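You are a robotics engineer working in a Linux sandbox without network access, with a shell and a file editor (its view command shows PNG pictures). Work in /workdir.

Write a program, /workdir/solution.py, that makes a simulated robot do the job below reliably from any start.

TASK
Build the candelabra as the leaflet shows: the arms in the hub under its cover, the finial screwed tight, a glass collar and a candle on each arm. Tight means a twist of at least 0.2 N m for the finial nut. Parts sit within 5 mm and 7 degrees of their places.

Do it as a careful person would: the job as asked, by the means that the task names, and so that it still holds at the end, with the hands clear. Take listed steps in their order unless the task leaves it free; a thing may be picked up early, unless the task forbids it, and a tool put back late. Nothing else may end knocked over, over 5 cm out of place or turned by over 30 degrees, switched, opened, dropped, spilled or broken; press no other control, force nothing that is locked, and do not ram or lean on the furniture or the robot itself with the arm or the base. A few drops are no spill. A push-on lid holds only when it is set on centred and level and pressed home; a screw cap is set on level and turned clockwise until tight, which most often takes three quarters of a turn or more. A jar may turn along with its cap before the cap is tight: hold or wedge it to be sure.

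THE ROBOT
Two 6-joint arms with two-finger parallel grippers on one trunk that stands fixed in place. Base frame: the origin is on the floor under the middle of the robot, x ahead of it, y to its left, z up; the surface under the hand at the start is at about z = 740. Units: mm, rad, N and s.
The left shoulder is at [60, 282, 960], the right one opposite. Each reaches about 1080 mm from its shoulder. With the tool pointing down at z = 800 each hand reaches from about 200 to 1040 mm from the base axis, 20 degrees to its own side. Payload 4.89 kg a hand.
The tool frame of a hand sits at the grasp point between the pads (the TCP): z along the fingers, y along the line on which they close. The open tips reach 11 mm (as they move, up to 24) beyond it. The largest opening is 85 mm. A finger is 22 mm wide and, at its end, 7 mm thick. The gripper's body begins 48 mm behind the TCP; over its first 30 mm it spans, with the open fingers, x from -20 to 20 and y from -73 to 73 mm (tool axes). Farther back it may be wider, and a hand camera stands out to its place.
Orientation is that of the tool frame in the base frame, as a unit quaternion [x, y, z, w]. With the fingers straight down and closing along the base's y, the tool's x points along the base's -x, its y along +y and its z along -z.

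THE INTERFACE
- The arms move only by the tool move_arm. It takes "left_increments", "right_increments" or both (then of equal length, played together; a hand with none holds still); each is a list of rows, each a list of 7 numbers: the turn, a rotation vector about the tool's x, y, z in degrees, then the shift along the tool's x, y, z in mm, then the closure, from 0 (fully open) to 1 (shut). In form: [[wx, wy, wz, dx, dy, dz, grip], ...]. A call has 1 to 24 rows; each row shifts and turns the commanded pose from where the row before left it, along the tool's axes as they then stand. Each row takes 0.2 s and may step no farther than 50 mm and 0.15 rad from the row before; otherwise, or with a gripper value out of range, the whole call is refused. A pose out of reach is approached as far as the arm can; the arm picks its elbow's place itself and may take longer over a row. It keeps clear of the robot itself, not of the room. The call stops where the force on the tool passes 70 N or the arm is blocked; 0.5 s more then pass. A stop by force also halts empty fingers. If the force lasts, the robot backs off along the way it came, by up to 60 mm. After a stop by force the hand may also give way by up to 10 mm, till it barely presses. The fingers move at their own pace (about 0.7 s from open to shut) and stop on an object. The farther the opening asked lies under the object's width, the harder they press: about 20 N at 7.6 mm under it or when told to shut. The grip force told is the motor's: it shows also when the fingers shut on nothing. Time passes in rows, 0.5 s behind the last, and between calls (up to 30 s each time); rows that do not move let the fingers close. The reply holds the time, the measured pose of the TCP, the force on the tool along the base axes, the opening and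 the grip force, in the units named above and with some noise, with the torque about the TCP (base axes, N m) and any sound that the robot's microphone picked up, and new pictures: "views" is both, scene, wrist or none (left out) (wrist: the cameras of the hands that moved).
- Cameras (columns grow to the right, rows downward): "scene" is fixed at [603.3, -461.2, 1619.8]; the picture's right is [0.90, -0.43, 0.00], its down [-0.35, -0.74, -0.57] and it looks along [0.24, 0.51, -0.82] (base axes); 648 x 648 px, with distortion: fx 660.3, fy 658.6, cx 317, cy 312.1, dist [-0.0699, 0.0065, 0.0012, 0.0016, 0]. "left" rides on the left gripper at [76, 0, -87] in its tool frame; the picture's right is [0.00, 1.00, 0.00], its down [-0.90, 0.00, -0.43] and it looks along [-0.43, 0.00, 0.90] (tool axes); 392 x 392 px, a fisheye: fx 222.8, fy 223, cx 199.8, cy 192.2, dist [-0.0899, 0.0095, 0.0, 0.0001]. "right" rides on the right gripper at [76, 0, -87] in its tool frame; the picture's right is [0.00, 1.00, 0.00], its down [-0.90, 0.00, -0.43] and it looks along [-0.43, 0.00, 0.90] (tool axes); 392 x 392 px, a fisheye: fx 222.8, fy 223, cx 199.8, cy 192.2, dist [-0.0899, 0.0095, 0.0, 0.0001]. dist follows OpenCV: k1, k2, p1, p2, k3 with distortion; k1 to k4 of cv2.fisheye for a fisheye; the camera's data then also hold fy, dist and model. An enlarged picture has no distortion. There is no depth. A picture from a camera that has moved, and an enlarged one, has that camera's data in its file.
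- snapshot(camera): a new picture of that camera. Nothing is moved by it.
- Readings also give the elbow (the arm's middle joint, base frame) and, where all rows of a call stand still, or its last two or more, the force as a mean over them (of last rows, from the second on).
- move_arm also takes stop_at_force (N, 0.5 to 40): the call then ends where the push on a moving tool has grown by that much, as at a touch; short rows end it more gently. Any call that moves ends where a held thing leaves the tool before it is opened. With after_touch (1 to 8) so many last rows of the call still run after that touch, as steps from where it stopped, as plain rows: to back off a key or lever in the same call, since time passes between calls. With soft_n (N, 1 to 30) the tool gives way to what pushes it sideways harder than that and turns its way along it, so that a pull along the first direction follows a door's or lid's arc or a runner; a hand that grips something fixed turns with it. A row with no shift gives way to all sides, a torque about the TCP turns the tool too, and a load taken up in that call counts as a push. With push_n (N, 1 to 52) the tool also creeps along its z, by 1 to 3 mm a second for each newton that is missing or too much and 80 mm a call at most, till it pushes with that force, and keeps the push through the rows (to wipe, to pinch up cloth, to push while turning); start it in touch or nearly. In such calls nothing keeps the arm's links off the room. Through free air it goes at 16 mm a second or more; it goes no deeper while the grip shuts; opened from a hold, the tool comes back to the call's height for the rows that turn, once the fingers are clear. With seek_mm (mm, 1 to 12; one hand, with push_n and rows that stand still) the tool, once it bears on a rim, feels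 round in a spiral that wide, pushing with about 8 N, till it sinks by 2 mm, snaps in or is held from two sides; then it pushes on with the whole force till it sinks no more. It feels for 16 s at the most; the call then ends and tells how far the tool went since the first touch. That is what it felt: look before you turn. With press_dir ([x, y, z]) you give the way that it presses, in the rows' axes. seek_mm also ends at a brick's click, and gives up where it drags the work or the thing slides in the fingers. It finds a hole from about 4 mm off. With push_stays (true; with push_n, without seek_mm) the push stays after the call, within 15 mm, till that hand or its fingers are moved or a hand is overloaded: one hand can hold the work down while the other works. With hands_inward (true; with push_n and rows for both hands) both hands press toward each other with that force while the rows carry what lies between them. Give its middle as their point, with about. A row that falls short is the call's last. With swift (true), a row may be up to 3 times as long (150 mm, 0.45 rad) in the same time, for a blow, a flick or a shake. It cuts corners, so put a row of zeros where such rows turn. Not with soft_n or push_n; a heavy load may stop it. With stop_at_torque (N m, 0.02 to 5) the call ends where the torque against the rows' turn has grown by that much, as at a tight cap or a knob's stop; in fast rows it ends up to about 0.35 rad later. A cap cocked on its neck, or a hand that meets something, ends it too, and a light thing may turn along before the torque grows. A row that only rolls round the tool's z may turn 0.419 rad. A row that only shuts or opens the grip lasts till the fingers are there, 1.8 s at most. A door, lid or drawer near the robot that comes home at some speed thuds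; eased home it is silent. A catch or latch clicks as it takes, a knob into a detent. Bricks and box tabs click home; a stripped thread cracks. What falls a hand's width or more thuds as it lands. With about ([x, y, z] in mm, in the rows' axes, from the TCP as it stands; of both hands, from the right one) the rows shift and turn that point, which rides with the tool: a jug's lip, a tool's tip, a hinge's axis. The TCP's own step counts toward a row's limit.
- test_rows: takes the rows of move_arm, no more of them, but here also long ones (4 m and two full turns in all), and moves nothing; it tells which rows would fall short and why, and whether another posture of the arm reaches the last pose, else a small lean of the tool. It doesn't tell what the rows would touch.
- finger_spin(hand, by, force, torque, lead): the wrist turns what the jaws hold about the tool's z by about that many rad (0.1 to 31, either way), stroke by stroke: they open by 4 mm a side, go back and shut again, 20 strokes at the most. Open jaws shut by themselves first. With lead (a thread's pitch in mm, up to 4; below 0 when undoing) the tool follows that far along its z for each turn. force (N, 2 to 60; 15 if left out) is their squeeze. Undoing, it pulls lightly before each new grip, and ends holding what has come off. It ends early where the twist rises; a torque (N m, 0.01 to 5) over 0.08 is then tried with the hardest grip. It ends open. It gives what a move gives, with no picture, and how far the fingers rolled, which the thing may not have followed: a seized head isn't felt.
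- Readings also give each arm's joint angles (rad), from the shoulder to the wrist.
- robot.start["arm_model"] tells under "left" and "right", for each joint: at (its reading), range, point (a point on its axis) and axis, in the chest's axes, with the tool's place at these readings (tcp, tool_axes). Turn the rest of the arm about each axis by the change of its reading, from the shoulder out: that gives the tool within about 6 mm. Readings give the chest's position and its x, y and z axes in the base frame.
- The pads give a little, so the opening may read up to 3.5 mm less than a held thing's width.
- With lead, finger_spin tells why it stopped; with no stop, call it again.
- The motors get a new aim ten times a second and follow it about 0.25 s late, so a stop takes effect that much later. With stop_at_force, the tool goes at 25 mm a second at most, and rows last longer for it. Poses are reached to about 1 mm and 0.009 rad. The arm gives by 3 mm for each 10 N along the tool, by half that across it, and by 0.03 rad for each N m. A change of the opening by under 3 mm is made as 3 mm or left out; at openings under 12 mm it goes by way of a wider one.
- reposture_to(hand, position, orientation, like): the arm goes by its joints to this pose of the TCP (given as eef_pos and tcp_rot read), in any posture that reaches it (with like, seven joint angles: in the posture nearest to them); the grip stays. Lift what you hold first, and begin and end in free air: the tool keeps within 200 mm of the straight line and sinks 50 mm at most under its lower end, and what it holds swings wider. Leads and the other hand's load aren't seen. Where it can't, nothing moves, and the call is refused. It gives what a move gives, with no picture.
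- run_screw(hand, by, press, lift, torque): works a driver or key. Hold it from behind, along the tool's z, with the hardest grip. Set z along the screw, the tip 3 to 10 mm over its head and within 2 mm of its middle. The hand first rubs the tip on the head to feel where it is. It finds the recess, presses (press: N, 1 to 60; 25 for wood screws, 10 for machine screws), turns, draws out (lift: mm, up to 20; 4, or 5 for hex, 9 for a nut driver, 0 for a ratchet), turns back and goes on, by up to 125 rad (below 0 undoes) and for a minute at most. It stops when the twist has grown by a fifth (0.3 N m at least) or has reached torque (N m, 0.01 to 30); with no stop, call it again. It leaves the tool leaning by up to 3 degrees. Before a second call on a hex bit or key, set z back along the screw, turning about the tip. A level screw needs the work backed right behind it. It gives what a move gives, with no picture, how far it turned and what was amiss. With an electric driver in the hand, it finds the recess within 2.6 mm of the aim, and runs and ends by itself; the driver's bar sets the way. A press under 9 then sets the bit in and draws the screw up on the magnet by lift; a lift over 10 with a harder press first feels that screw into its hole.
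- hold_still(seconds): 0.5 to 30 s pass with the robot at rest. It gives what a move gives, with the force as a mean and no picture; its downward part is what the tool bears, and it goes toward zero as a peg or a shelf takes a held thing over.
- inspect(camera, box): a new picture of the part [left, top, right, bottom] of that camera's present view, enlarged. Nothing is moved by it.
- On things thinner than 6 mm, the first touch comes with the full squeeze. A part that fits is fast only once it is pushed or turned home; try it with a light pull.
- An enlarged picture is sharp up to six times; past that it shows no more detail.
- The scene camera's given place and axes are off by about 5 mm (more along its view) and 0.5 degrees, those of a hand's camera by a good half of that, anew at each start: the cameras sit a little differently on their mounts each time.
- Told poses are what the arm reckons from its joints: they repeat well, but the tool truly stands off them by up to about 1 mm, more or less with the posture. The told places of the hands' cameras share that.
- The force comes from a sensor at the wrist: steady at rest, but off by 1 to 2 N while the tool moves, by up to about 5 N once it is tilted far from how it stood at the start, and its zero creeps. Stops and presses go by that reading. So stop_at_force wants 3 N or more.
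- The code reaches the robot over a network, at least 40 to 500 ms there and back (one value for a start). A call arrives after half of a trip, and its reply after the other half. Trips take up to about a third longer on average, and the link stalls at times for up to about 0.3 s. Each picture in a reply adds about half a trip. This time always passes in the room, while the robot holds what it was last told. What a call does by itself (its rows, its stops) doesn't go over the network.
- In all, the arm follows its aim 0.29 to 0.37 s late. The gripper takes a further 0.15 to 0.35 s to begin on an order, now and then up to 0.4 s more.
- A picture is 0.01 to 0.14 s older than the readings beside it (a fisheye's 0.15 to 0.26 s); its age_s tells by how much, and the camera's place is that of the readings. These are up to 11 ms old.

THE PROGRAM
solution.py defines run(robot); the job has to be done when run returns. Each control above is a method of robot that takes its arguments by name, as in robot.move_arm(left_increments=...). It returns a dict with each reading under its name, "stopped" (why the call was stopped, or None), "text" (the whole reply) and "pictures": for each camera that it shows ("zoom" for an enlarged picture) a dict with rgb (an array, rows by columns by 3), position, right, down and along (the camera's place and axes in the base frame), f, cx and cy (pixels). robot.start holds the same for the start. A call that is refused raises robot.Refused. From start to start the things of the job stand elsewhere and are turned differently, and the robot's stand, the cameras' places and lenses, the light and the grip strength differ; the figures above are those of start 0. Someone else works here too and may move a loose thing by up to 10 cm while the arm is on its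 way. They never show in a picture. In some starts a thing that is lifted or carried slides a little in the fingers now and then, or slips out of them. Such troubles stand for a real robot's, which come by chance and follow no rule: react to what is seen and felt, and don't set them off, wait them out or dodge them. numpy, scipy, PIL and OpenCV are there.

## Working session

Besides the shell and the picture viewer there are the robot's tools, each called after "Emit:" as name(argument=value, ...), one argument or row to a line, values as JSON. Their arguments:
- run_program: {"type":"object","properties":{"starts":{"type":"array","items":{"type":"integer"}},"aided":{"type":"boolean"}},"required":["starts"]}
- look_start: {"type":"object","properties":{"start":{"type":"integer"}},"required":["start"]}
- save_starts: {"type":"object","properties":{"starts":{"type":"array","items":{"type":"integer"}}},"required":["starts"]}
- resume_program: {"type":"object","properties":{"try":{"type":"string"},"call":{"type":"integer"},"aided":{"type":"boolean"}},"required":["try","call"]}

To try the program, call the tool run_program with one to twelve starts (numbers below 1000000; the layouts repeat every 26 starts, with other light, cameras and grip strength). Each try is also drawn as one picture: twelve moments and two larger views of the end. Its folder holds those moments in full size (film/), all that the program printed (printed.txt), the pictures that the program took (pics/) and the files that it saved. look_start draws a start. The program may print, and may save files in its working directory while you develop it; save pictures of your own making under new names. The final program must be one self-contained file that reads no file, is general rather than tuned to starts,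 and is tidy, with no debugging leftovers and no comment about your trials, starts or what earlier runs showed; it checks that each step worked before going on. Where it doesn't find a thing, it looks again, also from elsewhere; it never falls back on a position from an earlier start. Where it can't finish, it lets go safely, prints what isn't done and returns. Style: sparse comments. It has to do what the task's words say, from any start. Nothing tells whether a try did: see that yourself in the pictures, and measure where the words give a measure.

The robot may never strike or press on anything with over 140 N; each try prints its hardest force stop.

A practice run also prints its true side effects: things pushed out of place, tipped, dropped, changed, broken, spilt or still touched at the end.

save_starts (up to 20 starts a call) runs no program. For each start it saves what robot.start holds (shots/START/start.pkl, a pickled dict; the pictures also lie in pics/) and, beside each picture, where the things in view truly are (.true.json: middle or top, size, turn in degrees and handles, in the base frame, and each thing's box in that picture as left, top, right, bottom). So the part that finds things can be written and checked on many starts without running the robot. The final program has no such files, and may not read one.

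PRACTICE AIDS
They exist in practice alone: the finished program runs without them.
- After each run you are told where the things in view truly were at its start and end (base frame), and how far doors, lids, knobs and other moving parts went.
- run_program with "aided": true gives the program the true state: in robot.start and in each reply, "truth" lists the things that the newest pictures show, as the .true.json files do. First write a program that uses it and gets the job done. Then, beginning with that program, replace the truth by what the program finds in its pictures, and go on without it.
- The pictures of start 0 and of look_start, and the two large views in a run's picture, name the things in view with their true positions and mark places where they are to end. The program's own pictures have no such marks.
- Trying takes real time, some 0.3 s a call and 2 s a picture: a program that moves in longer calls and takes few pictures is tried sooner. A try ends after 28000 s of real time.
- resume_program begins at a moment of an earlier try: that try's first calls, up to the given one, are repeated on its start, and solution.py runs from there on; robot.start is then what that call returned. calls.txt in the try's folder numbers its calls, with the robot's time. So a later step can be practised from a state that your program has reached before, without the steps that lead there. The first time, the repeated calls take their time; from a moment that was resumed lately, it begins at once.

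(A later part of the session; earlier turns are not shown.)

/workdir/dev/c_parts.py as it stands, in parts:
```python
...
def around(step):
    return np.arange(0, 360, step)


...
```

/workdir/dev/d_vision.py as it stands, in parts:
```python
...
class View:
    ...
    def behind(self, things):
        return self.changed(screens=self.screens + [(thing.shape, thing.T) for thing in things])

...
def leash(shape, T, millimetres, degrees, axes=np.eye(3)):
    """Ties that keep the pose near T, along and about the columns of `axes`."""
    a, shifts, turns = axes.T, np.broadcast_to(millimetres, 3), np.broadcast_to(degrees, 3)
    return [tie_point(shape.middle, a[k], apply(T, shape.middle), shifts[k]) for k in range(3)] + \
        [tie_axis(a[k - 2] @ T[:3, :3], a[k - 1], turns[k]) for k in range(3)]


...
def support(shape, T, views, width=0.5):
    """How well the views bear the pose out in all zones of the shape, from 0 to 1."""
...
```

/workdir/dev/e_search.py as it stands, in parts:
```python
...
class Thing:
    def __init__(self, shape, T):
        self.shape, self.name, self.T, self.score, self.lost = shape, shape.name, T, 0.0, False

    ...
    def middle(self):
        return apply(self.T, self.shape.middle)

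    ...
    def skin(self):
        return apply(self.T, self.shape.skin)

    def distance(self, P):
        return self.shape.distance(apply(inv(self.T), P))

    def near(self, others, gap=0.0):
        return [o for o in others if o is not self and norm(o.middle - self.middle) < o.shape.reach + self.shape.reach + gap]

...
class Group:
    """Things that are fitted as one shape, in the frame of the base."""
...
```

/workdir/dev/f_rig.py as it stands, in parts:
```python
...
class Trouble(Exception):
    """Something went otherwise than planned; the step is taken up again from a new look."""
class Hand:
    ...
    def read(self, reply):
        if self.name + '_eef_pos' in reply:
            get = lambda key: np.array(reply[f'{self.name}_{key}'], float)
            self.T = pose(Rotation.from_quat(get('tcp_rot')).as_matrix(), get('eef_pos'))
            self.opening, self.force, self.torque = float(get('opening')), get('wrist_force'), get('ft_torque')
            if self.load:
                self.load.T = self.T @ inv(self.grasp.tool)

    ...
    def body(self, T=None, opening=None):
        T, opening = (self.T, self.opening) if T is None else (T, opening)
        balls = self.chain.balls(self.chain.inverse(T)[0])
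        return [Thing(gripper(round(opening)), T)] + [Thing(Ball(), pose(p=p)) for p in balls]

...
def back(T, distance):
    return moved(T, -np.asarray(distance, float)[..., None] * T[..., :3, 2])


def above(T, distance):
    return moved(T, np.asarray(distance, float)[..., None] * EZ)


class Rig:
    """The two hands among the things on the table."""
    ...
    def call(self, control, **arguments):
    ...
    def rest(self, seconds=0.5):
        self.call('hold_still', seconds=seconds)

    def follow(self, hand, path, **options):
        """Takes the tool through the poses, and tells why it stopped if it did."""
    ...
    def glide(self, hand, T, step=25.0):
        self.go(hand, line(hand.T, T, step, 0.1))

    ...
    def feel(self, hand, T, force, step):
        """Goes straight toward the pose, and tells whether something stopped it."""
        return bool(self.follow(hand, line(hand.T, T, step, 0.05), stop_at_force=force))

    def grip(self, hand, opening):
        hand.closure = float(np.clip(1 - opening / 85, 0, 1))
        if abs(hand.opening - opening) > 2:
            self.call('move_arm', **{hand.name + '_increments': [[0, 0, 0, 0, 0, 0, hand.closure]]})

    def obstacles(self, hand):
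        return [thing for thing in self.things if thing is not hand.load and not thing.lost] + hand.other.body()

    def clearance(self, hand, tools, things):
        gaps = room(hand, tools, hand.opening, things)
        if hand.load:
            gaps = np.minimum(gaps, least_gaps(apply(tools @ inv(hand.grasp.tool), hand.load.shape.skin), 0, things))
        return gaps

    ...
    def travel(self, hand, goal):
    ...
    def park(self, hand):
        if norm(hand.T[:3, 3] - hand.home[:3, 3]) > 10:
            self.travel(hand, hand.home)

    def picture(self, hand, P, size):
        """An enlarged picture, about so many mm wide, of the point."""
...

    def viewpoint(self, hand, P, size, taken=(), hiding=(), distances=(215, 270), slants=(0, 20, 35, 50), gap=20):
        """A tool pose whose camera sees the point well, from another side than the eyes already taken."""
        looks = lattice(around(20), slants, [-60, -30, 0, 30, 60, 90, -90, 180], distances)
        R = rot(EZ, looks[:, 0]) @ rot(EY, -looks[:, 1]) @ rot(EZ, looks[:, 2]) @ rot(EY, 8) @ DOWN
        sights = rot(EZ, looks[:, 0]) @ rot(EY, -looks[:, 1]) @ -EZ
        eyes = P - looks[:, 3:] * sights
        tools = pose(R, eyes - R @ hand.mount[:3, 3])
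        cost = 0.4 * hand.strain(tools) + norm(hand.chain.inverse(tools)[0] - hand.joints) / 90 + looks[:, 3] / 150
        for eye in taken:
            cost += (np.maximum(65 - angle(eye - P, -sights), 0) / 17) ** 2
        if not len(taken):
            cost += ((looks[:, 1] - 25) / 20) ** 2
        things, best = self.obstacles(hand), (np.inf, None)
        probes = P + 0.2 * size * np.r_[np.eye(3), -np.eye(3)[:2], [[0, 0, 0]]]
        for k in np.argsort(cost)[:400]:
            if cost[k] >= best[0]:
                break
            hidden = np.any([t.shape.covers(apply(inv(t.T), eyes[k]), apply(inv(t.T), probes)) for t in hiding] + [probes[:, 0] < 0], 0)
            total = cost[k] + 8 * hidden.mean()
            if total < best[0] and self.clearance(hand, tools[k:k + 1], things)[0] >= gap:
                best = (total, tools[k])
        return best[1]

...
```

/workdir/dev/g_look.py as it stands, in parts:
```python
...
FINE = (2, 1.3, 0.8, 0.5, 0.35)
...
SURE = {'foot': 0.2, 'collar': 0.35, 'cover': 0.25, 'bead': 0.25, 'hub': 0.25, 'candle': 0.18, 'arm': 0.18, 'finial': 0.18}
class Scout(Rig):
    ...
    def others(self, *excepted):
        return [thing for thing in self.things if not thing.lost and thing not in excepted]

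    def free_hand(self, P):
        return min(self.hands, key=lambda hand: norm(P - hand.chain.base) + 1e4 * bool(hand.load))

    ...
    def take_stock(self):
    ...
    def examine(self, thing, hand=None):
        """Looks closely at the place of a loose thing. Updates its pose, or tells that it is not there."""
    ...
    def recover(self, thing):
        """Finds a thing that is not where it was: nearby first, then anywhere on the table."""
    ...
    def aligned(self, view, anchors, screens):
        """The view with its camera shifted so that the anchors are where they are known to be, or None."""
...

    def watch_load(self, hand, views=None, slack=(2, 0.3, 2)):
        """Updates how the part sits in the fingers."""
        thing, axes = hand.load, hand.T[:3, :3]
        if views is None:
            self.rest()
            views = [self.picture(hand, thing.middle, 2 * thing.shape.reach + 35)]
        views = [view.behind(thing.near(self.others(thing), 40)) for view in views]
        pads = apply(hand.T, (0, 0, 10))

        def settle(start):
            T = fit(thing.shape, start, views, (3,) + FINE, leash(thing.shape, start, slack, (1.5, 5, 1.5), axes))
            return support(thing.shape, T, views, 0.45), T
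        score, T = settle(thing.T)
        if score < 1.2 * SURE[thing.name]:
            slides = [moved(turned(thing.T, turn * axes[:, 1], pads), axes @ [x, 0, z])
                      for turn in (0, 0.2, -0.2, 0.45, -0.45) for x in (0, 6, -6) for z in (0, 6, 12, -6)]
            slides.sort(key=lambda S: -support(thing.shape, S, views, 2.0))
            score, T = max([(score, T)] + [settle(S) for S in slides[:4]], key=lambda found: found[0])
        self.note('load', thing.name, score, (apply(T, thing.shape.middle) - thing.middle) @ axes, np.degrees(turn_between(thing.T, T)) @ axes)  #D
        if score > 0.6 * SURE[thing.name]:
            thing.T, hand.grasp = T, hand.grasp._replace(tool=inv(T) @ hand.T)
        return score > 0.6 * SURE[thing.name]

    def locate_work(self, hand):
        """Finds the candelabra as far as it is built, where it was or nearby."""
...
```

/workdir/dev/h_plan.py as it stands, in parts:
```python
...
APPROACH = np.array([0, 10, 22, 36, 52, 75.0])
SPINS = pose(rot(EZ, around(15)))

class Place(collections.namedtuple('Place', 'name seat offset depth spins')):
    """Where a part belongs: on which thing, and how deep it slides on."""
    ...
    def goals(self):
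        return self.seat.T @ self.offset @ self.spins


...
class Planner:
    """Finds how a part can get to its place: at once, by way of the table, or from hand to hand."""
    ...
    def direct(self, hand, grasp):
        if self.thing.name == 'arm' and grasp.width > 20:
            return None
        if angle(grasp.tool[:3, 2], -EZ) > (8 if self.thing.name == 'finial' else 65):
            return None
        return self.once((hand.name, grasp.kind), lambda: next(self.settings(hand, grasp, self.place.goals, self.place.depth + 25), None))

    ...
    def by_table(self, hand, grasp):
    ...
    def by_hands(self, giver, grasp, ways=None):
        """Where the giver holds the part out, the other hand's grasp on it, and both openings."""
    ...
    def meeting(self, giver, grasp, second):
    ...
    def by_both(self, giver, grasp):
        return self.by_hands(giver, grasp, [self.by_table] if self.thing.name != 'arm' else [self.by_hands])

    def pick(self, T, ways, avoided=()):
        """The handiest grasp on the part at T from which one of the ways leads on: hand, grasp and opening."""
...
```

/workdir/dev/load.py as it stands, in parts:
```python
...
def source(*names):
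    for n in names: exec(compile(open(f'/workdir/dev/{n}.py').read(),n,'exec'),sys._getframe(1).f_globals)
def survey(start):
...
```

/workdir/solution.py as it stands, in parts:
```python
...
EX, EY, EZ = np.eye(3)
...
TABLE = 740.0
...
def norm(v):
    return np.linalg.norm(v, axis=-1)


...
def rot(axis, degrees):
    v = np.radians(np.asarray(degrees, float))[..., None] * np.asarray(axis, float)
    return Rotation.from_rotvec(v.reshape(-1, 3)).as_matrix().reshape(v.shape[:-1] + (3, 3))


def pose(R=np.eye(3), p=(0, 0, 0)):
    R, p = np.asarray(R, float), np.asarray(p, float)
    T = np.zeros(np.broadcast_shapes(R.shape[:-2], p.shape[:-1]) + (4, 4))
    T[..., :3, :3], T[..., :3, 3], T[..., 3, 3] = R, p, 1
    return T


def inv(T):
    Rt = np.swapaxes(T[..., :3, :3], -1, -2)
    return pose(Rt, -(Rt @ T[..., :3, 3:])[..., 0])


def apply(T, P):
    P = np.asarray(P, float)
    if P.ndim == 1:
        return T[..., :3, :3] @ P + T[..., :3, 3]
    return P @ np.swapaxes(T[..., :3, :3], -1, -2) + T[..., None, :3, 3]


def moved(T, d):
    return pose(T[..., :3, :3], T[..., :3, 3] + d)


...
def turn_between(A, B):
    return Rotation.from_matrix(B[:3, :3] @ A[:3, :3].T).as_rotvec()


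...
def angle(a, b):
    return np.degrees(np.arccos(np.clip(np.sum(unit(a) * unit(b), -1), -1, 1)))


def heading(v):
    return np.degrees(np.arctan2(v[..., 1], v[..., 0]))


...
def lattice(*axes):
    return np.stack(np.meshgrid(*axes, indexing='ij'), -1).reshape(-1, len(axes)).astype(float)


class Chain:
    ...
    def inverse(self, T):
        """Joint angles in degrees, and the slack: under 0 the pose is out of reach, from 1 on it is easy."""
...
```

```bash
cd /workdir; df -h . | tail -1; cat > dev/i_job.py <<'E'


# ---------------------------------------------------------------- building

ORDER = ['foot', 'bead', 'hub'] + ['arm'] * 3 + ['cover', 'finial'] + ['collar'] * 3 + ['candle'] * 3
STACK = dict(zip(('bead', 'hub', 'cover', 'finial'), np.cumsum([SEAT, BEAD_HEIGHT, HUB_HEIGHT, COVER_HEIGHT])))
TIGHT = 0.3


class Builder(Scout):
    def build(self):
        self.take_stock()
        self.built.append(next(thing for thing in self.things if thing.name == 'foot'))
        self.persist(self.bring_foot)
        self.checkpoint()  #D
        self.assemble()

    def assemble(self):
        while len(self.built) < len(ORDER):
            self.persist(self.add_part)
            self.checkpoint()  #D
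        for hand in self.hands:
            self.park(hand)

    def persist(self, step):
        self.failed = []
        for attempt in range(8):
            try:
                return step()
            except Trouble as trouble:
                print(f'Trying again: {trouble}')
                self.note('TROUBLE', str(trouble))  #D
                self.halt(trouble)  #D
                last = trouble
                for hand in self.hands:
                    self.withdraw(hand)
        raise last

    def withdraw(self, hand):
        """Draws the hand out from among the things: upward with a load, else along its fingers."""
        if not hand.load and hand.closure > 0.99:
            self.grip(hand, hand.opening + 12)
        things = self.obstacles(hand)
        path = (above if hand.load else back)(hand.T, np.arange(0, 160, 5.0))
        path = path[:max(1, np.argmax(np.r_[hand.chain.inverse(path)[1] < 0, True]))]
        clear = np.argmax(np.r_[self.clearance(hand, path, things)[:-1] > 16, True])
        if clear:
            self.feel(hand, path[clear], 22, 5)

    def bring_foot(self):
        """Stands the foot where both hands can work around it."""
        foot = self.built[0]
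        if not any(hand.load for hand in self.hands):
            self.locate_work(self.free_hand(foot.middle))
        P = lattice(np.arange(self.table[0, 0] + 85, 800, 10), np.arange(-200, 400, 10), [TABLE + 4])
        gaps = np.min([thing.distance(P) for thing in self.others(foot)], 0)
        parts = np.min([norm((P - thing.middle)[:, :2]) - thing.shape.reach for thing in self.others(foot) if thing.name in ORDER], 0)
        cost = np.max([norm((P - hand.chain.base)[:, :2]) for hand in self.hands], 0) / 30 + \
            (np.maximum(190 - parts, 0) / 30) ** 2 + np.maximum(80 - gaps, 0)
        place = Place('foot', Thing(foot.shape, pose(p=P[np.argmin(cost)] - 4 * EZ)), pose(), 0, SPINS)
        hand = next((hand for hand in self.hands if hand.load), None)
        if hand is None:
            planner = Planner(self, foot, place)
            hand = self.take(foot, planner.pick(foot.T, [planner.direct], self.failed))
        setting = Planner(self, foot, place, 0).direct(hand, hand.grasp)
        if not setting:
            raise Trouble('the foot cannot be set down')
        self.put_down(hand, *setting)
        self.locate_work(hand)

    def next_place(self):
        name = ORDER[len(self.built)]
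        if name in STACK:
            return Place(name, self.built[0], pose(p=STACK[name] * EZ), ROD_TOP - STACK[name], SPINS)
        if name == 'arm':
            sockets = pose(rot(EZ, around(120))) @ pose(p=(SOCKET_RADIUS, 0, HUB_TOP))
            places = [Place(name, self.built[2], socket, PEG, pose()[None]) for socket in sockets]
        else:
            height = PAN if name == 'collar' else CUP_FLOOR
            places = [Place(name, arm, pose(p=(CUP, 0, height)), CUP_RIM - height, SPINS) for arm in self.built[3:6]]
        taken = [thing.T[:3, 3] for thing in self.built if thing.name == name]
        places = [place for place in places if all(norm(place.goals[0, :3, 3] - P) > 15 for P in taken)]
        return max(places, key=lambda place: norm(place.goals[0, :3, 3] - self.hands[name != 'arm'].chain.base))

    def add_part(self):
        count = len(self.built)
        for _ in range(4):
            place = self.next_place()
            self.deliver(next((hand for hand in self.hands if hand.load), None) or self.fetch(place), place)
            if len(self.built) > count:
                return
        raise Trouble(f'the {place.name} did not get to its place')

    def fetch(self, place):
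        loose = [thing for thing in self.things if thing.name == place.name and thing not in self.built]
        loose.sort(key=lambda thing: (not thing.lost, -round(thing.skin[:, 2].max() / 15), thing.middle[0]))
        for thing in loose:
            self.park(self.free_hand(thing.middle).other)
            if thing.lost or not self.examine(thing):
                thing = self.recover(thing)
                self.examine(thing)
            for gap in (1.5, 0):
                planner = Planner(self, thing, place, gap)
                plan = planner.pick(thing.T, [planner.direct, planner.by_table, planner.by_hands, planner.by_both], self.failed)
                if plan:
                    return self.take(thing, plan)
        raise Trouble(f'no {place.name} can be grasped')

    def close_on(self, hand, thing, grasp):
        tool = thing.T @ grasp.tool
        self.glide(hand, back(tool, 22))
        if self.feel(hand, tool, 6, 3) and norm(hand.T[:3, 3] - tool[:3, 3]) > 2:
            raise Trouble(f'the fingers met something on the way to the {thing.name}')
        self.grip(hand, 0)
        self.note('gripped', thing.name, hand.opening, hand.force)  #D
        if not -5 < hand.opening - grasp.width < 3:
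            raise Trouble(f'the fingers did not close well on the {thing.name}')
        hand.load, hand.grasp = thing, grasp._replace(tool=inv(thing.T) @ hand.T, kind='held')

    def take(self, thing, plan):
        if not plan:
            raise Trouble(f'the {thing.name} cannot be grasped')
        hand, grasp, opening = plan
        self.note('take', thing.name, hand.name, grasp[1:], opening, angle((thing.T @ grasp.tool)[:3, 2], -EZ), angle(grasp.tool[:3, 2], -EZ))  #D
        self.grip(hand, opening)
        self.travel(hand, back(thing.T @ grasp.tool, APPROACH[-1]))
        self.rest()
        view = self.picture(hand, thing.middle, 2 * thing.shape.reach + 40).behind(thing.near(self.others(thing), 40))
        T = fit(thing.shape, thing.T, [view], FINE, leash(thing.shape, thing.T, (1.5, 1.5, 0.4), 1.0))
        self.note('recheck', apply(T, thing.shape.middle) - thing.middle, support(thing.shape, T, [view], 0.45))  #D
        if support(thing.shape, T, [view], 0.45) < 0.6 * SURE[thing.name]:
            raise Trouble(f'the {thing.name} is not where it was')
        thing.T = T
        self.failed.append(T @ grasp.tool)
        self.close_on(hand, thing, grasp)
        self.withdraw(hand)
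        if self.clearance(hand, hand.T[None], self.obstacles(hand))[0] < 3:
            raise Trouble(f'the {thing.name} does not come free')
        self.failed.pop()
        self.watch_load(hand)
        return hand

    def deliver(self, hand, place):
        for _ in range(3):
            planner = Planner(self, hand.load, place, 0.3)
            if setting := planner.direct(hand, hand.grasp):
                return self.set_on(hand, place, *setting)
            if setting := planner.by_table(hand, hand.grasp):
                return self.put_down(hand, *setting)
            if not (passing := planner.by_hands(hand, hand.grasp) or planner.by_both(hand, hand.grasp)):
                break
            hand = self.hand_over(hand, *passing)
        raise Trouble(f'the {place.name} cannot be brought to its place in this grasp')

    def let_go(self, hand, opening):
        hand.load = None
        self.grip(hand, opening)
        self.glide(hand, back(hand.T, APPROACH[-1]))

    def put_down(self, hand, goal, opening):
        self.note('put down', hand.load.name, goal[:3, 3])  #D
        self.travel(hand, above(goal @ hand.grasp.tool, 25))
        self.watch_load(hand)
        self.glide(hand, above(goal @ hand.grasp.tool, 5))
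        self.feel(hand, above(goal @ hand.grasp.tool, -4), 3, 0.8)
        self.note('down', hand.load.T[:3, 3], hand.force)  #D
        hand.load.T = moved(goal, (hand.load.T[:3, 3] - goal[:3, 3]) * [1, 1, 0])
        self.let_go(hand, opening)

    def hand_over(self, giver, meeting, grasp):
        taker, thing = giver.other, giver.load
        self.note('hand over', giver.name, meeting[:3, 3], grasp[1:])  #D
        self.travel(giver, meeting @ giver.grasp.tool)
        self.grip(taker, grasp.width + 16)
        self.travel(taker, back(thing.T @ grasp.tool, APPROACH[-1]))
        self.rest()
        views = [self.picture(hand, thing.middle, 2 * thing.shape.reach + 35) for hand in (giver, taker)]
        self.watch_load(giver, views[:1])
        if not self.watch_load(giver, views[1:], (1.5, 1.5, 1.5)):
            raise Trouble(f'the {thing.name} is not seen in the fingers')
        self.close_on(taker, thing, grasp)
        self.let_go(giver, giver.grasp.width + 12)
        self.park(giver)
        self.watch_load(taker)
        return taker

    def set_on(self, hand, place, goal, opening):
        thing, spin = hand.load, inv(place.seat.T) @ goal

        def tool(height):
            return place.seat.T @ spin @ pose(p=np.multiply.outer(height, EZ)) @ hand.grasp.tool

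        def height():
            return apply(inv(place.seat.T @ spin), thing.T[:3, 3])[2]

        self.note('set on', thing.name, hand.name, goal[:3, 3], opening, angle(tool(0)[:3, 2], -EZ))  #D
        self.travel(hand, tool(place.depth + HOVER))
        self.line_up(hand, place, False)
        for attempt in range(4):
            self.glide(hand, tool(place.depth + 7), 15)
            if attempt or thing.name == 'arm':
                self.line_up(hand, place, True)
                self.glide(hand, tool(place.depth + 4))
            self.checkpoint('hover', spin=spin, opening=opening)  #D
            for force in (4, 8, 12):
                marks = np.r_[np.arange(-4, 5, 1.0), np.arange(5, place.depth - 5, 4.0), np.arange(-5, 5, 1.0) + place.depth]
                self.follow(hand, tool(np.sort(marks[marks < height()])[::-1]), stop_at_force=force)
                self.note('lowered', height(), hand.force, hand.torque)  #D
                if not 2 < height() < place.depth - 4:
                    break
            if height() < (2 if thing.name != 'finial' else place.depth - 1):
                break
        else:
            raise Trouble(f'the {thing.name} does not go on')
        if thing.name == 'finial':
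            self.checkpoint('screw', spin=spin, opening=opening)  #D
            self.screw_tight(hand)
        thing.T = place.seat.T @ spin
        self.let_go(hand, opening)
        self.confirm(hand, thing, place)
        thing.seat = place.seat
        self.built.append(thing)
        self.park(hand.other)

    def line_up(self, hand, place, helped):
        """Measures the held part against its seat, with the hand's own camera and, if helped, the other hand's."""
        thing, helper = hand.load, hand.other
        entry = apply(place.seat.T @ place.offset, place.depth * EZ)
        anchors = [place.seat] + [part for part in self.built[-1:] if place.name in STACK and part.name in STACK]
        views = []
        if helped:
            eye = apply(hand.T, hand.mount[:3, 3])
            tool = self.viewpoint(helper, entry + 3 * EZ, 25, [eye], hand.body() + [thing] + self.built, slants=(50, 62, 72),
                                  avoid=hand.body(above(hand.T, -place.depth - 10), 85))
            if tool is not None:
                self.grip(helper, 85)
                self.travel(helper, tool)
                self.rest()
                views.append(self.picture(helper, entry + 5 * EZ, 110))
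        self.rest()
        views.append(self.picture(hand, (entry + thing.T[:3, 3]) / 2, 130))
        self.watch_load(hand, views[-1:])
        screens = [thing] + [part for part in self.built if part not in anchors]
        for _ in range(len(views)):
            if not self.track(anchors, [view.behind(screens) for view in views]):
                self.locate_work(helper)
                raise Trouble(f'the {place.seat.name} was not where it had been')
            views = [self.aligned(view, anchors, screens) or view for view in views]
        if len(views) > 1:
            self.watch_load(hand, views, (2, 2, 2))

    def screw_tight(self, hand):
        hand.load = None
        for _ in range(3):
            reply = self.call('finger_spin', hand=hand.name, by=31, force=15, torque=TIGHT, lead=1.25)
            self.note('spin', reply['text'])  #D
            break

    def confirm(self, hand, thing, place):
        self.rest()
        view = self.picture(hand, thing.middle, 2 * thing.shape.reach + 50).behind(self.built)
        T = fit(thing.shape, thing.T, [view], FINE, leash(thing.shape, thing.T, (1.5, 1.5, 0.7), 2))
        score, off = support(thing.shape, T, [view], 0.45), apply(T, thing.shape.middle) - thing.middle
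        self.note('confirm', thing.name, off, np.degrees(turn_between(thing.T, T)), score)  #D
        if score < 0.6 * SURE[thing.name] or norm(off) > 4:
            raise Trouble(f'the {thing.name} does not sit in its place')
        self.compare(thing)  #D


def run(robot):
    builder = Builder(robot)
    try:
        builder.build()
        print('The candelabra is built.')
    except Trouble as trouble:
        print(f'Stopped, as {trouble}. Not done: {", ".join(ORDER[len(builder.built):])}')
E
python3 - <<'E'
import re
def sub(f,a,b,n=1):
    s=open(f).read(); assert s.count(a)>=1,(f,a); open(f,'w').write(s.replace(a,b) if n==0 else s.replace(a,b,n))
sub('dev/h_plan.py',"SPINS = pose(","HOVER = 70.0\nSPINS = pose(")
sub('dev/h_plan.py',"self.place.depth + 25), None))","self.place.depth + HOVER), None))")
sub('dev/f_rig.py',"slants=(0, 20, 35, 50), gap=20):","slants=(0, 20, 35, 50), avoid=()):")
sub('dev/f_rig.py',"things, best = self.obstacles(hand), (np.inf, None)","things, best = self.obstacles(hand) + list(avoid), (np.inf, None)")
sub('dev/f_rig.py',"things)[0] >= gap:","things)[0] >= 20:")
sub('dev/e_search.py',"self.shape, self.name, self.T, self.score, self.lost = shape, shape.name, T, 0.0, False","self.shape, self.name, self.T = shape, shape.name, T\n        self.score, self.lost, self.seat = 0.0, False, None")
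sub('dev/g_look.py',"""    def watch_load(self""",'''    def riders(self, seat):
        return [seat] + [rider for thing in self.built if thing.seat is seat for rider in self.riders(thing)]

    def track(self, anchors, views):
        """Updates the pose of the first anchor, and of all that it bears, or tells that it is not there."""
        group, seat = Group(anchors), anchors[0]
        turns = {'foot': 0.02, 'hub': (0.7, 0.7, 6), 'arm': (0.7, 0.7, 2)}[seat.name]
        D = fit(group, pose(), views, (3,) + FINE, leash(group, pose(), (3, 3, 0.3), turns))
        score = support(group, D, views, 0.45)
        self.note('tracked', seat.name, apply(D, group.middle) - group.middle, np.degrees(turn_between(pose(), D)), score)  #D
        if score > 0.17:
            for thing in self.riders(seat):
                thing.T = D @ thing.T
        return score > 0.17

    def watch_load(self''')
E
cat > dev/z_debug.py <<'E'


# ================================================================ development only
import pickle, time, traceback, os
np.set_printoptions(precision=2, suppress=True, linewidth=200)
_T0 = time.time()
_NAMES = {'candelabra foot': 'foot', 'glass bead': 'bead', 'arm hub': 'hub', 'candelabra arm': 'arm', 'hub cover': 'cover',
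          'glass collar': 'collar', 'finial nut': 'finial', 'short candle': 'candle'}
Rig.count, Rig.truth, Rig.clock, Rig.base_count = 0, (), 0.0, 0

def _fmt(x):
    if isinstance(x, (float, np.floating)): return f'{x:.2f}'
    if isinstance(x, np.ndarray): return '[' + ' '.join(f'{v:.2f}' for v in x.ravel()) + ']'
    if isinstance(x, (list, tuple)): return '(' + ', '.join(_fmt(v) for v in x) + ')'
    return str(x)

def _note(self, *a):
    with open('log.txt', 'a') as f:
        f.write(f'{self.count:4d} {time.time() - _T0:5.0f}s ' + ' '.join(_fmt(x) for x in a) + '\n')

def _trace(self, control, arguments, reply):
    self.count += 1
    self.clock = reply.get('time_s', self.clock)
    if reply.get('truth') and control == 'inspect': self.truth = reply['truth']
    with open('trace.txt', 'a') as f:
        a = {k: (len(v) if k.endswith('increments') else v) for k, v in arguments.items() if k != 'box'}
        h = arguments.get('hand') or arguments.get('camera') or ('left' if 'left_increments' in arguments else 'right' if 'right_increments' in arguments else None)
        f.write(f"{self.count} t={self.clock} {control} {a} " + (' '.join(f"{reply.get(h + '_' + k)}" for k in ('eef_pos', 'wrist_force', 'ft_torque', 'opening')) if h and control != 'inspect' else '') + f" {reply.get('stopped') or ''} "
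                + ' | '.join(l for l in reply['text'].split('\n') if not l.startswith(('left_', 'right_', 'time_s', 'chest', 'truth')))[:300] * (control != 'inspect') + '\n')

def _state(self):
    ix = lambda t: None if t is None or t not in self.things else self.things.index(t)
    return dict(count=self.count, clock=self.clock, table=self.table, things=[(t.name, t.T, t.score, t.lost, ix(t.seat)) for t in self.things],
                built=[ix(t) for t in self.built], hands=[(h.T, h.opening, h.mount, h.closure, ix(h.load), h.grasp and tuple(h.grasp)) for h in self.hands])

def _restore(self, s):
    self.count, self.table = s['count'], s['table']
    self.things = [Thing(self.kit[n], T) for n, T, *_ in s['things']]
    for t, (_, _, t.score, t.lost, k) in zip(self.things, s['things']):
        t.seat = None if k is None else self.things[k]
    self.built = [self.things[k] for k in s['built']]
    for h, (h.T, h.opening, h.mount, h.closure, k, g) in zip(self.hands, s['hands']):
        h.load, h.grasp = None if k is None else self.things[k], g and Grasp(*g)
    self.failed = []

def _keep(self, view, hand):
    with open('views.pkl', 'ab') as f:
        pickle.dump(dict(state=_state(self), hand=hand.name, f=view.f, cx=view.centre[0], cy=view.centre[1], camera=view.camera,
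                         truth=self.truth, jpg=cv2.imencode('.webp', view.rgb, [cv2.IMWRITE_WEBP_QUALITY, 101])[1] if KEEP_RGB else None), f)

def _checkpoint(self, tag='step', **extra):
    pickle.dump(dict(_state(self), start=self.first, extra=extra, tag=tag), open(f'state_{self.count}.pkl', 'wb'))
    self.note('CHECKPOINT', tag, len(self.built), 't=', self.clock)
    if STOP(self, tag): raise SystemExit

def _compare(self, thing):
    c = [t for t in self.truth if _NAMES.get(t['name']) == thing.name]
    if c:
        t = min(c, key=lambda t: norm(thing.middle - t['centre']))
        self.note('   truth', thing.name, 'at', thing.middle, 'err', thing.middle - t['centre'], 'tilt', angle(thing.T[:3, 2], EZ), t['tilt'], 'yaw', heading(thing.T[:3, 0]), t['yaw'])

def _halt(self, trouble):
    self.troubles = getattr(self, 'troubles', 0) + 1
    _checkpoint(self, 'trouble')
    if self.troubles > MAX_TROUBLES: raise SystemExit

Rig.note, Rig.trace, Rig.keep, Rig.checkpoint, Rig.compare, Rig.halt = _note, _trace, _keep, _checkpoint, _compare, _halt
RESUME, MAX_TROUBLES, KEEP_RGB, EXPERIMENT = None, 99, False, None
STOP = lambda self, tag: False

class _Start:
    def __init__(self, robot, start): self.__dict__.update(robot=robot, start=start)
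    def __getattr__(self, k): return getattr(self.robot, k)

def run(robot):
    b = None
    try:
        if RESUME:
            s = pickle.load(open(RESUME, 'rb'))
            b = Builder(_Start(robot, s['start'])); b.first = s['start']; _restore(b, s)
            for h in b.hands: h.read(robot.start)
            if EXPERIMENT: EXPERIMENT(b, s['extra'])
            else: b.assemble()
        else:
            b = Builder(robot)
            b.first = {k: v for k, v in robot.start.items() if k not in ('pictures', 'truth')}
            b.first['pictures'] = {k: {a: x for a, x in p.items() if a != 'rgb'} for k, p in robot.start['pictures'].items()}
            EXPERIMENT(b, {}) if EXPERIMENT else b.build()
        print('BUILT', len(b.built), f'{time.time() - _T0:.0f}s')
    except SystemExit:
        print('halted at', len(b.built), f'{time.time() - _T0:.0f}s')
    except Trouble as e:
        print('GAVE UP', len(b.built), e)
    except Exception:
        print(traceback.format_exc()[-1200:])
E
cat > dev/build.py <<'E'
"""build.py final | build.py [python statements appended to the dev build] ; @file appends a file"""
import sys,glob,re
src=''.join(open(f).read() for f in sorted(glob.glob('/workdir/dev/[a-j]_*.py')))
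if sys.argv[1:]==['final']:
    src=''.join(l for l in src.splitlines(True) if not l.rstrip().endswith('#D'))
else:
    src+=open('/workdir/dev/z_debug.py').read()+'\n'+'\n'.join(open(a[1:]).read() if a[0]=='@' else a for a in sys.argv[1:])+'\n'
compile(src,'solution.py','exec')
open('/workdir/solution.py','w').write(src)
print(len(src.splitlines()),'lines')
E
cat > dev/ed.py <<'E'
def sub(f,a,b,n=1):
    f='/workdir/dev/'+f+'.py'
    s=open(f).read(); assert s.count(a)>=1,(f,a); assert n==0 or s.count(a)==1,('many',f,a); open(f,'w').write(s.replace(a,b))
E
python3 dev/build.py "MAX_TROUBLES=1"
```

```text
/dev/vda        252G  1.8G   80G   3% /
1874 lines
```

Emit:
run_program(
  starts=[0],
  aided=true,
)

```text
start 0: the program ran to its end; ended at 240 s after 149 calls; force stops 0; side effects: cand big is still touched; picture: runs/011_start0/film.png
truly, at the start (base frame, mm): candelabra foot middle [866.0, 149.0, 821.0], turned -130.0 degrees; glass bead middle [736.0, 297.0, 771.0], turned -71.0 degrees; hub cover middle [657.0, -151.0, 756.0], turned 37.0 degrees; arm hub middle [893.0, 303.0, 769.0], turned -147.0 degrees; candelabra arm middle [628.0, 431.0, 756.0], turned 120.0 degrees; glass collar middle [769.0, -82.0, 758.0], turned 180.0 degrees; short candle middle [873.0, -89.0, 795.0], turned -80.0 degrees; candelabra arm middle [786.0, 451.0, 784.0], turned -91.0 degrees; glass collar middle [823.0, -183.0, 758.0], turned -94.0 degrees; short candle middle [886.0, -163.0, 795.0], turned -80.0 degrees; candelabra arm middle [940.0, 435.0, 755.0], turned -75.0 degrees; glass collar middle [818.0, -261.0, 758.0], turned -80.0 degrees; short candle middle [900.0, -237.0, 795.0], turned -80.0 degrees; finial nut middle [727.0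, -262.0, 761.0], turned 56.0 degrees; parts board middle [803.0, -178.0, 752.0], turned -80.0 degrees; parts board middle [785.0, 399.0, 754.0], turned -91.0 degrees
truly, at the end (base frame, mm): candelabra foot middle [690.0, 100.0, 821.0], turned -141.0 degrees; glass bead middle [690.0, 100.0, 928.0], turned -60.0 degrees; hub cover middle [657.0, -151.0, 756.0], turned 37.0 degrees; arm hub middle [893.0, 303.0, 769.0], turned -147.0 degrees; candelabra arm middle [628.0, 431.0, 756.0], turned 120.0 degrees; glass collar middle [769.0, -82.0, 758.0], turned 180.0 degrees; short candle middle [873.0, -89.0, 795.0], turned -80.0 degrees; candelabra arm middle [786.0, 451.0, 784.0], turned -91.0 degrees; glass collar middle [823.0, -183.0, 758.0], turned -94.0 degrees; short candle middle [886.0, -163.0, 795.0], turned -80.0 degrees; candelabra arm middle [940.0, 435.0, 755.0], turned -75.0 degrees; glass collar middle [818.0, -261.0, 758.0], turned -80.0 degrees; short candle middle [900.0, -237.0, 795.0], turned -80.0 degrees; finial nut middle [727.0, -262.0, 761.0], turned 56.0 degrees; parts board middle [785.0, 399.0, 754.0], turned -91.0 degrees; leaflet middle [1092.0, 207.0, 873.0], turned -86.0 degrees
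Trying again: the bead is not where it was
Trying again: the bead does not go on
halted at 1 233s
```

```bash
cd /workdir/runs/011_start0; cat log.txt; tail -40 trace.txt | cut -c1-220
```

```text
  34    27s found leaflet [1072.44 204.93 876.18] 0.63
  34    36s found tray [803.23 -177.93 753.19] 0.39
  34    36s found rack [784.71 399.17 754.86] 0.35
  34    40s found foot [866.33 148.66 822.22] 0.53
  34    50s found collar [823.28 -183.55 759.62] 0.60
  34    50s found collar [769.69 -82.31 759.74] 0.59
  34    50s found collar [817.59 -261.73 760.04] 0.57
  34    50s found cover [656.85 -151.50 755.99] 0.48
  34    50s found bead [736.08 297.29 770.59] 0.36
  34    55s found hub [893.34 302.70 769.61] 0.41
  34    59s found candle [899.54 -236.91 797.37] 0.35
  34    59s found candle [886.25 -163.12 797.51] 0.33
  34    59s found candle [873.08 -89.51 796.99] 0.27
  34    72s found arm [627.03 431.10 755.45] 0.29
  34    81s found arm [785.40 450.82 785.65] 0.28
  34    89s found arm [940.85 434.88 754.92] 0.21
  34    93s found finial [727.57 -261.99 762.50] 0.25
  40   111s work [866.29 149.42 821.16] [-0.00 0.00 -0.00] 0.53
  40   111s take foot left (8, 0.00, (12, 345)) 34 14.99 15.00
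  44   114s recheck [-0.05 -0.04 0.20] 0.46
  47   117s gripped foot 8.00 [1.40 -0.50 0.20]
  50   120s load foot 0.43 [-0.12 0.04 -0.04] [0.20 0.04 -0.05]
  50   120s put down foot [689.00 100.00 740.00]
  53   123s load foot 0.42 [0.35 -0.23 0.49] [0.27 0.14 -0.07]
  55   125s down [690.08 99.38 740.88] [-0.30 -0.10 -9.00]
  64   132s work [689.87 99.64 821.17] [-0.00 0.00 0.00] 0.50
  64   132s CHECKPOINT step 1 t= 105.00
  70   139s examined bead (([735.51 296.98 771.14], 0.80, 0.60), ([735.53 296.86 770.73], 79.04, 0.33), ([735.56 296.69 770.40], 175.88, 0.38), ([735.35 296.84 770.85], 101.91, 0.28), ([735.56 296.69 770.40], 175.88, 0.38), ([735.52 296.85 770.71], 100.88, 0.36), ([735.51 296.98 771.14], 0.80, 0.60), ([735.37 296.84 770.87], 76.05, 0.26))
  70   139s    truth bead at [735.51 296.98 771.14] err [-0.49 -0.02 0.14] tilt 0.80 0 yaw 0.00 -71.00
  70   139s take bead left (51, 0.60, (7, 330)) 77 29.20 30.00
  74   143s recheck [0.14 -0.08 0.02] 0.01
  74   143s TROUBLE the bead is not where it was
  74   143s CHECKPOINT trouble 1 t= 120.50
  81   148s examined bead ()
  90   157s found bead [799.91 355.96 772.37] 0.43
  96   164s examined bead (([802.75 353.49 771.84], 111.80, 0.28), ([802.81 353.51 771.73], 67.53, 0.27), ([801.34 354.11 771.02], 62.99, 0.15), ([801.01 354.05 771.03], 115.60, 0.13), ([802.87 353.37 772.14], 66.39, 0.26), ([802.76 353.56 771.70], 112.30, 0.28), ([802.82 353.55 771.61], 120.22, 0.23), ([800.85 354.24 771.06], 64.98, 0.22))
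  96   164s    truth bead at [802.76 353.56 771.70] err [1.76 -0.44 0.70] tilt 112.30 0 yaw 72.18 -55.00
  96   165s take bead left (51, 0.00, (11, 120)) 77 7.91 120.00
 100   170s recheck [-1.03 0.45 -0.22] 0.24
 103   174s gripped bead 49.30 [-0.30 -0.60 0.10]
 106   177s load bead 0.35 [0.36 0.26 0.49] [-0.03 -1.05 0.05]
 106   177s hand over left [720.43 300.44 869.46] (51, 0.00, (11, 330))
 112   186s load bead 0.43 [0.55 -0.15 -1.13] [-0.11 -4.90 0.19]
 112   187s load bead 0.20 [1.36 -0.01 2.25] [-0.26 -27.81 0.21]
 115   191s gripped bead 49.90 [2.00 -0.80 2.60]
 120   198s load bead 0.31 [0.65 -0.47 -2.50] [-0.39 9.03 0.27]
 120   198s set on bead right [689.86 99.65 780.17] 69 39.24
 123   203s load bead 0.34 [-0.18 -0.14 0.53] [-0.06 -0.53 0.05]
 123   203s tracked foot [0.10 -0.60 -0.04] [-0.00 -0.00 0.00] 0.42
 123   203s aligned (foot) [-0.01 -0.00 -0.02] 0.42
 124   204s CHECKPOINT hover 1 t= 207.70
 125   205s lowered 126.63 [1.00 0.30 2.10] [0.05 0.19 -0.04]
 132   212s load bead 0.27 [1.11 -0.18 -2.19] [-0.36 0.24 0.29]
 132   212s tracked foot [0.24 0.36 0.07] [-0.00 -0.00 -0.00] 0.38
 132   212s aligned (foot) [-0.16 -0.49 1.54] 0.22
 132   212s aligned (foot) [0.08 -0.02 0.17] 0.38
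 132   212s tracked foot [0.02 -0.02 -0.02] [-0.00 -0.00 0.00] 0.39
 132   212s aligned (foot) [-0.03 -0.02 0.08] 0.22
 132   212s aligned (foot) [0.01 0.00 -0.01] 0.38
 132   213s load bead 0.26 [-1.50 0.28 5.24] [-0.15 24.09 0.19]
 133   214s CHECKPOINT hover 1 t= 219.70
 134   215s lowered 124.00 [2.30 1.40 2.60] [0.09 0.34 -0.25]
 139   219s load bead 0.34 [-0.57 -0.22 -0.85] [-0.02 -14.69 0.04]
 139   219s tracked foot [-0.29 0.40 -0.19] [-0.00 -0.00 0.00] 0.28
 139   219s aligned (foot) [-0.22 -1.13 3.47] 0.20
 139   219s aligned (foot) [-0.02 -0.08 4.87] 0.23
 139   219s tracked foot [0.00 -0.03 0.03] [-0.00 -0.00 0.00] 0.26
 139   219s aligned (foot) [-0.06 -0.34 1.04] 0.20
 139   219s aligned (foot) [0.01 0.02 -0.00] 0.23
 139   220s load bead 0.25 [4.40 0.11 2.33] [0.27 -24.04 -0.22]
 140   222s CHECKPOINT hover 1 t= 228.20
 141   224s lowered 121.62 [0.40 0.40 1.50] [-0.01 0.10 0.00]
 147   229s load bead 0.26 [-2.18 -0.24 -6.68] [0.26 14.65 -0.17]
 147   229s tracked foot [0.33 -0.11 0.23] [-0.00 -0.01 0.00] 0.43
 147   229s aligned (foot) [-0.08 0.25 -0.69] 0.25
 147   229s aligned (foot) [0.27 -0.08 0.34] 0.47
 147   230s tracked foot [-0.01 0.01 0.02] [0.00 -0.00 0.00] 0.47
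 147   230s aligned (foot) [0.01 0.00 -0.02] 0.25
 147   230s aligned (foot) [0.01 0.00 -0.01] 0.46
 147   230s load bead 0.30 [-2.28 0.41 5.13] [-0.07 11.63 0.07]
 148   232s CHECKPOINT hover 1 t= 238.00
 149   233s lowered 125.07 [1.60 0.90 1.80] [0.06 0.26 -0.12]
 149   233s TROUBLE the bead does not go on
 149   233s CHECKPOINT trouble 1 t= 239.60
110 t=184.1 hold_still {'seconds': 0.5}   
111 t=184.1 inspect {'camera': 'left'}   
112 t=184.1 inspect {'camera': 'right'}   
113 t=187.0 move_arm {'right_increments': 6} [701.0, 255.7, 891.1] [3.0, -0.7, 3.2] [-0.32, 0.43, 0.35] 67.2  right joints allow a turn about the tool's z of: [0.873, -5.061]
114 t=189.3 move_arm {'right_increments': 8, 'stop_at_force': 6} [714.4, 271.9, 884.3] [2.6, -0.8, 3.1] [-0.31, 0.41, 0.33] 67.2  right joints allow a turn about the tool's z of: [0.873, -5.061]
115 t=191.5 move_arm {'right_increments': 1} [714.1, 271.9, 884.3] [2.0, -0.8, 2.6] [-0.17, 0.33, 0.3] 49.9  right joints allow a turn about the tool's z of: [0.873, -5.061]
116 t=192.8 move_arm {'left_increments': 1} [725.0, 288.7, 883.8] [-1.6, -1.9, 0.3] [0.1, -0.15, 0.02] 62.7  left joints allow a turn about the tool's z of: [3.84, -2.094]
117 t=194.3 move_arm {'left_increments': 4} [759.0, 347.1, 915.7] [-1.6, -2.1, 0.5] [0.13, -0.18, 0.01] 62.7  left joints allow a turn about the tool's z of: [3.84, -2.094]
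118 t=198.1 move_arm {'left_increments': 15} [560.0, 470.6, 1080.9] [0.3, -0.6, -0.8] [0.09, 0.04, -0.02] 62.7  left joints allow a turn about the tool's z of: [2.618, -3.316]
119 t=199.2 hold_still {'seconds': 0.5}   
120 t=199.2 inspect {'camera': 'right'}   
121 t=204.6 move_arm {'right_increments': 19} [686.5, 100.8, 1000.3] [0.7, 0.6, -0.7] [-0.01, 0.18, -0.07] 49.9  right joints allow a turn about the tool's z of: [1.92, -4.189]
122 t=205.7 hold_still {'seconds': 0.5}   
123 t=205.7 inspect {'camera': 'right'}   
124 t=207.7 move_arm {'right_increments': 5} [685.6, 101.4, 939.2] [1.2, 0.9, -0.3] [-0.01, 0.26, -0.11] 49.9  right joints allow a turn about the tool's z of: [1.92, -4.189]
125 t=209.1 move_arm {'right_increments': 24, 'stop_at_force': 4} [685.8, 101.3, 936.2] [1.0, 0.3, 2.1] [0.05, 0.19, -0.04] 49.9 stopped in row 4 (right hand): the force on the tool changed by as much as was asked; the c
126 t=210.0 move_arm {'right_increments': 1} [685.9, 101.2, 938.9] [0.9, 0.5, -0.3] [0.03, 0.21, -0.07] 49.9  right joints allow a turn about the tool's z of: [1.92, -4.189]
127 t=211.6 move_arm {'left_increments': 1} [560.4, 470.4, 1080.8] [0.4, -0.1, -0.4] [0.02, 0.04, -0.03] 85.1  left joints allow a turn about the tool's z of: [2.618, -3.316]
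128 t=214.5 move_arm {'left_increments': 11} [760.5, 190.6, 973.6] [-1.2, -2.6, 0.2] [0.1, -0.12, 0.04] 85.1  left joints allow a turn about the tool's z of: [1.571, -4.363]
129 t=215.6 hold_still {'seconds': 0.5}   
130 t=215.6 inspect {'camera': 'left'}   
131 t=216.9 hold_still {'seconds': 0.5}   
132 t=216.9 inspect {'camera': 'right'}   
133 t=219.7 move_arm {'right_increments': 5} [680.7, 104.5, 934.5] [2.0, 0.8, 0.2] [0.09, 0.33, -0.21] 49.9  right joints allow a turn about the tool's z of: [1.92, -4.014]
134 t=221.4 move_arm {'right_increments': 24, 'stop_at_force': 4} [681.9, 103.9, 932.0] [2.3, 1.4, 2.6] [0.09, 0.34, -0.25] 49.9 stopped in row 5 (right hand): the force on the tool changed by as much as was asked; the c
135 t=222.3 move_arm {'right_increments': 1} [681.8, 105.2, 936.4] [2.3, 0.7, -0.5] [0.05, 0.27, -0.21] 49.9  right joints allow a turn about the tool's z of: [1.92, -4.014]
136 t=223.7 hold_still {'seconds': 0.5}   
137 t=223.7 inspect {'camera': 'left'}   
138 t=225.0 hold_still {'seconds': 0.5}   
139 t=225.0 inspect {'camera': 'right'}   
140 t=228.2 move_arm {'right_increments': 7} [687.9, 100.8, 942.9] [0.7, 0.6, -1.0] [-0.03, 0.13, -0.04] 49.9  right joints allow a turn about the tool's z of: [1.92, -4.189]
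141 t=230.4 move_arm {'right_increments': 24, 'stop_at_force': 4} [689.5, 100.4, 937.6] [0.4, 0.4, 1.5] [-0.01, 0.1, 0.0] 49.9 stopped in row 8 (right hand): the force on the tool changed by as much as was asked; the com
142 t=231.4 move_arm {'right_increments': 1} [687.6, 101.1, 944.6] [0.2, 0.0, -1.5] [0.02, 0.05, 0.0] 49.9  right joints allow a turn about the tool's z of: [1.92, -4.189]
143 t=232.7 move_arm {'left_increments': 2} [769.9, 243.5, 990.5] [-1.4, -1.6, 0.4] [0.08, -0.16, 0.09] 85.1  left joints allow a turn about the tool's z of: [1.571, -4.538]
144 t=233.8 hold_still {'seconds': 0.5}   
145 t=233.8 inspect {'camera': 'left'}   
146 t=235.1 hold_still {'seconds': 0.5}   
147 t=235.1 inspect {'camera': 'right'}   
148 t=238.0 move_arm {'right_increments': 5} [682.0, 103.8, 935.6] [2.0, 0.9, 0.1] [0.04, 0.36, -0.17] 49.9  right joints allow a turn about the tool's z of: [1.92, -4.189]
149 t=239.6 move_arm {'right_increments': 24, 'stop_at_force': 4} [683.0, 104.9, 934.7] [1.6, 0.9, 1.8] [0.06, 0.26, -0.12] 49.9 stopped in row 5 (right hand): the force on the tool changed by as much as was asked; the c
```

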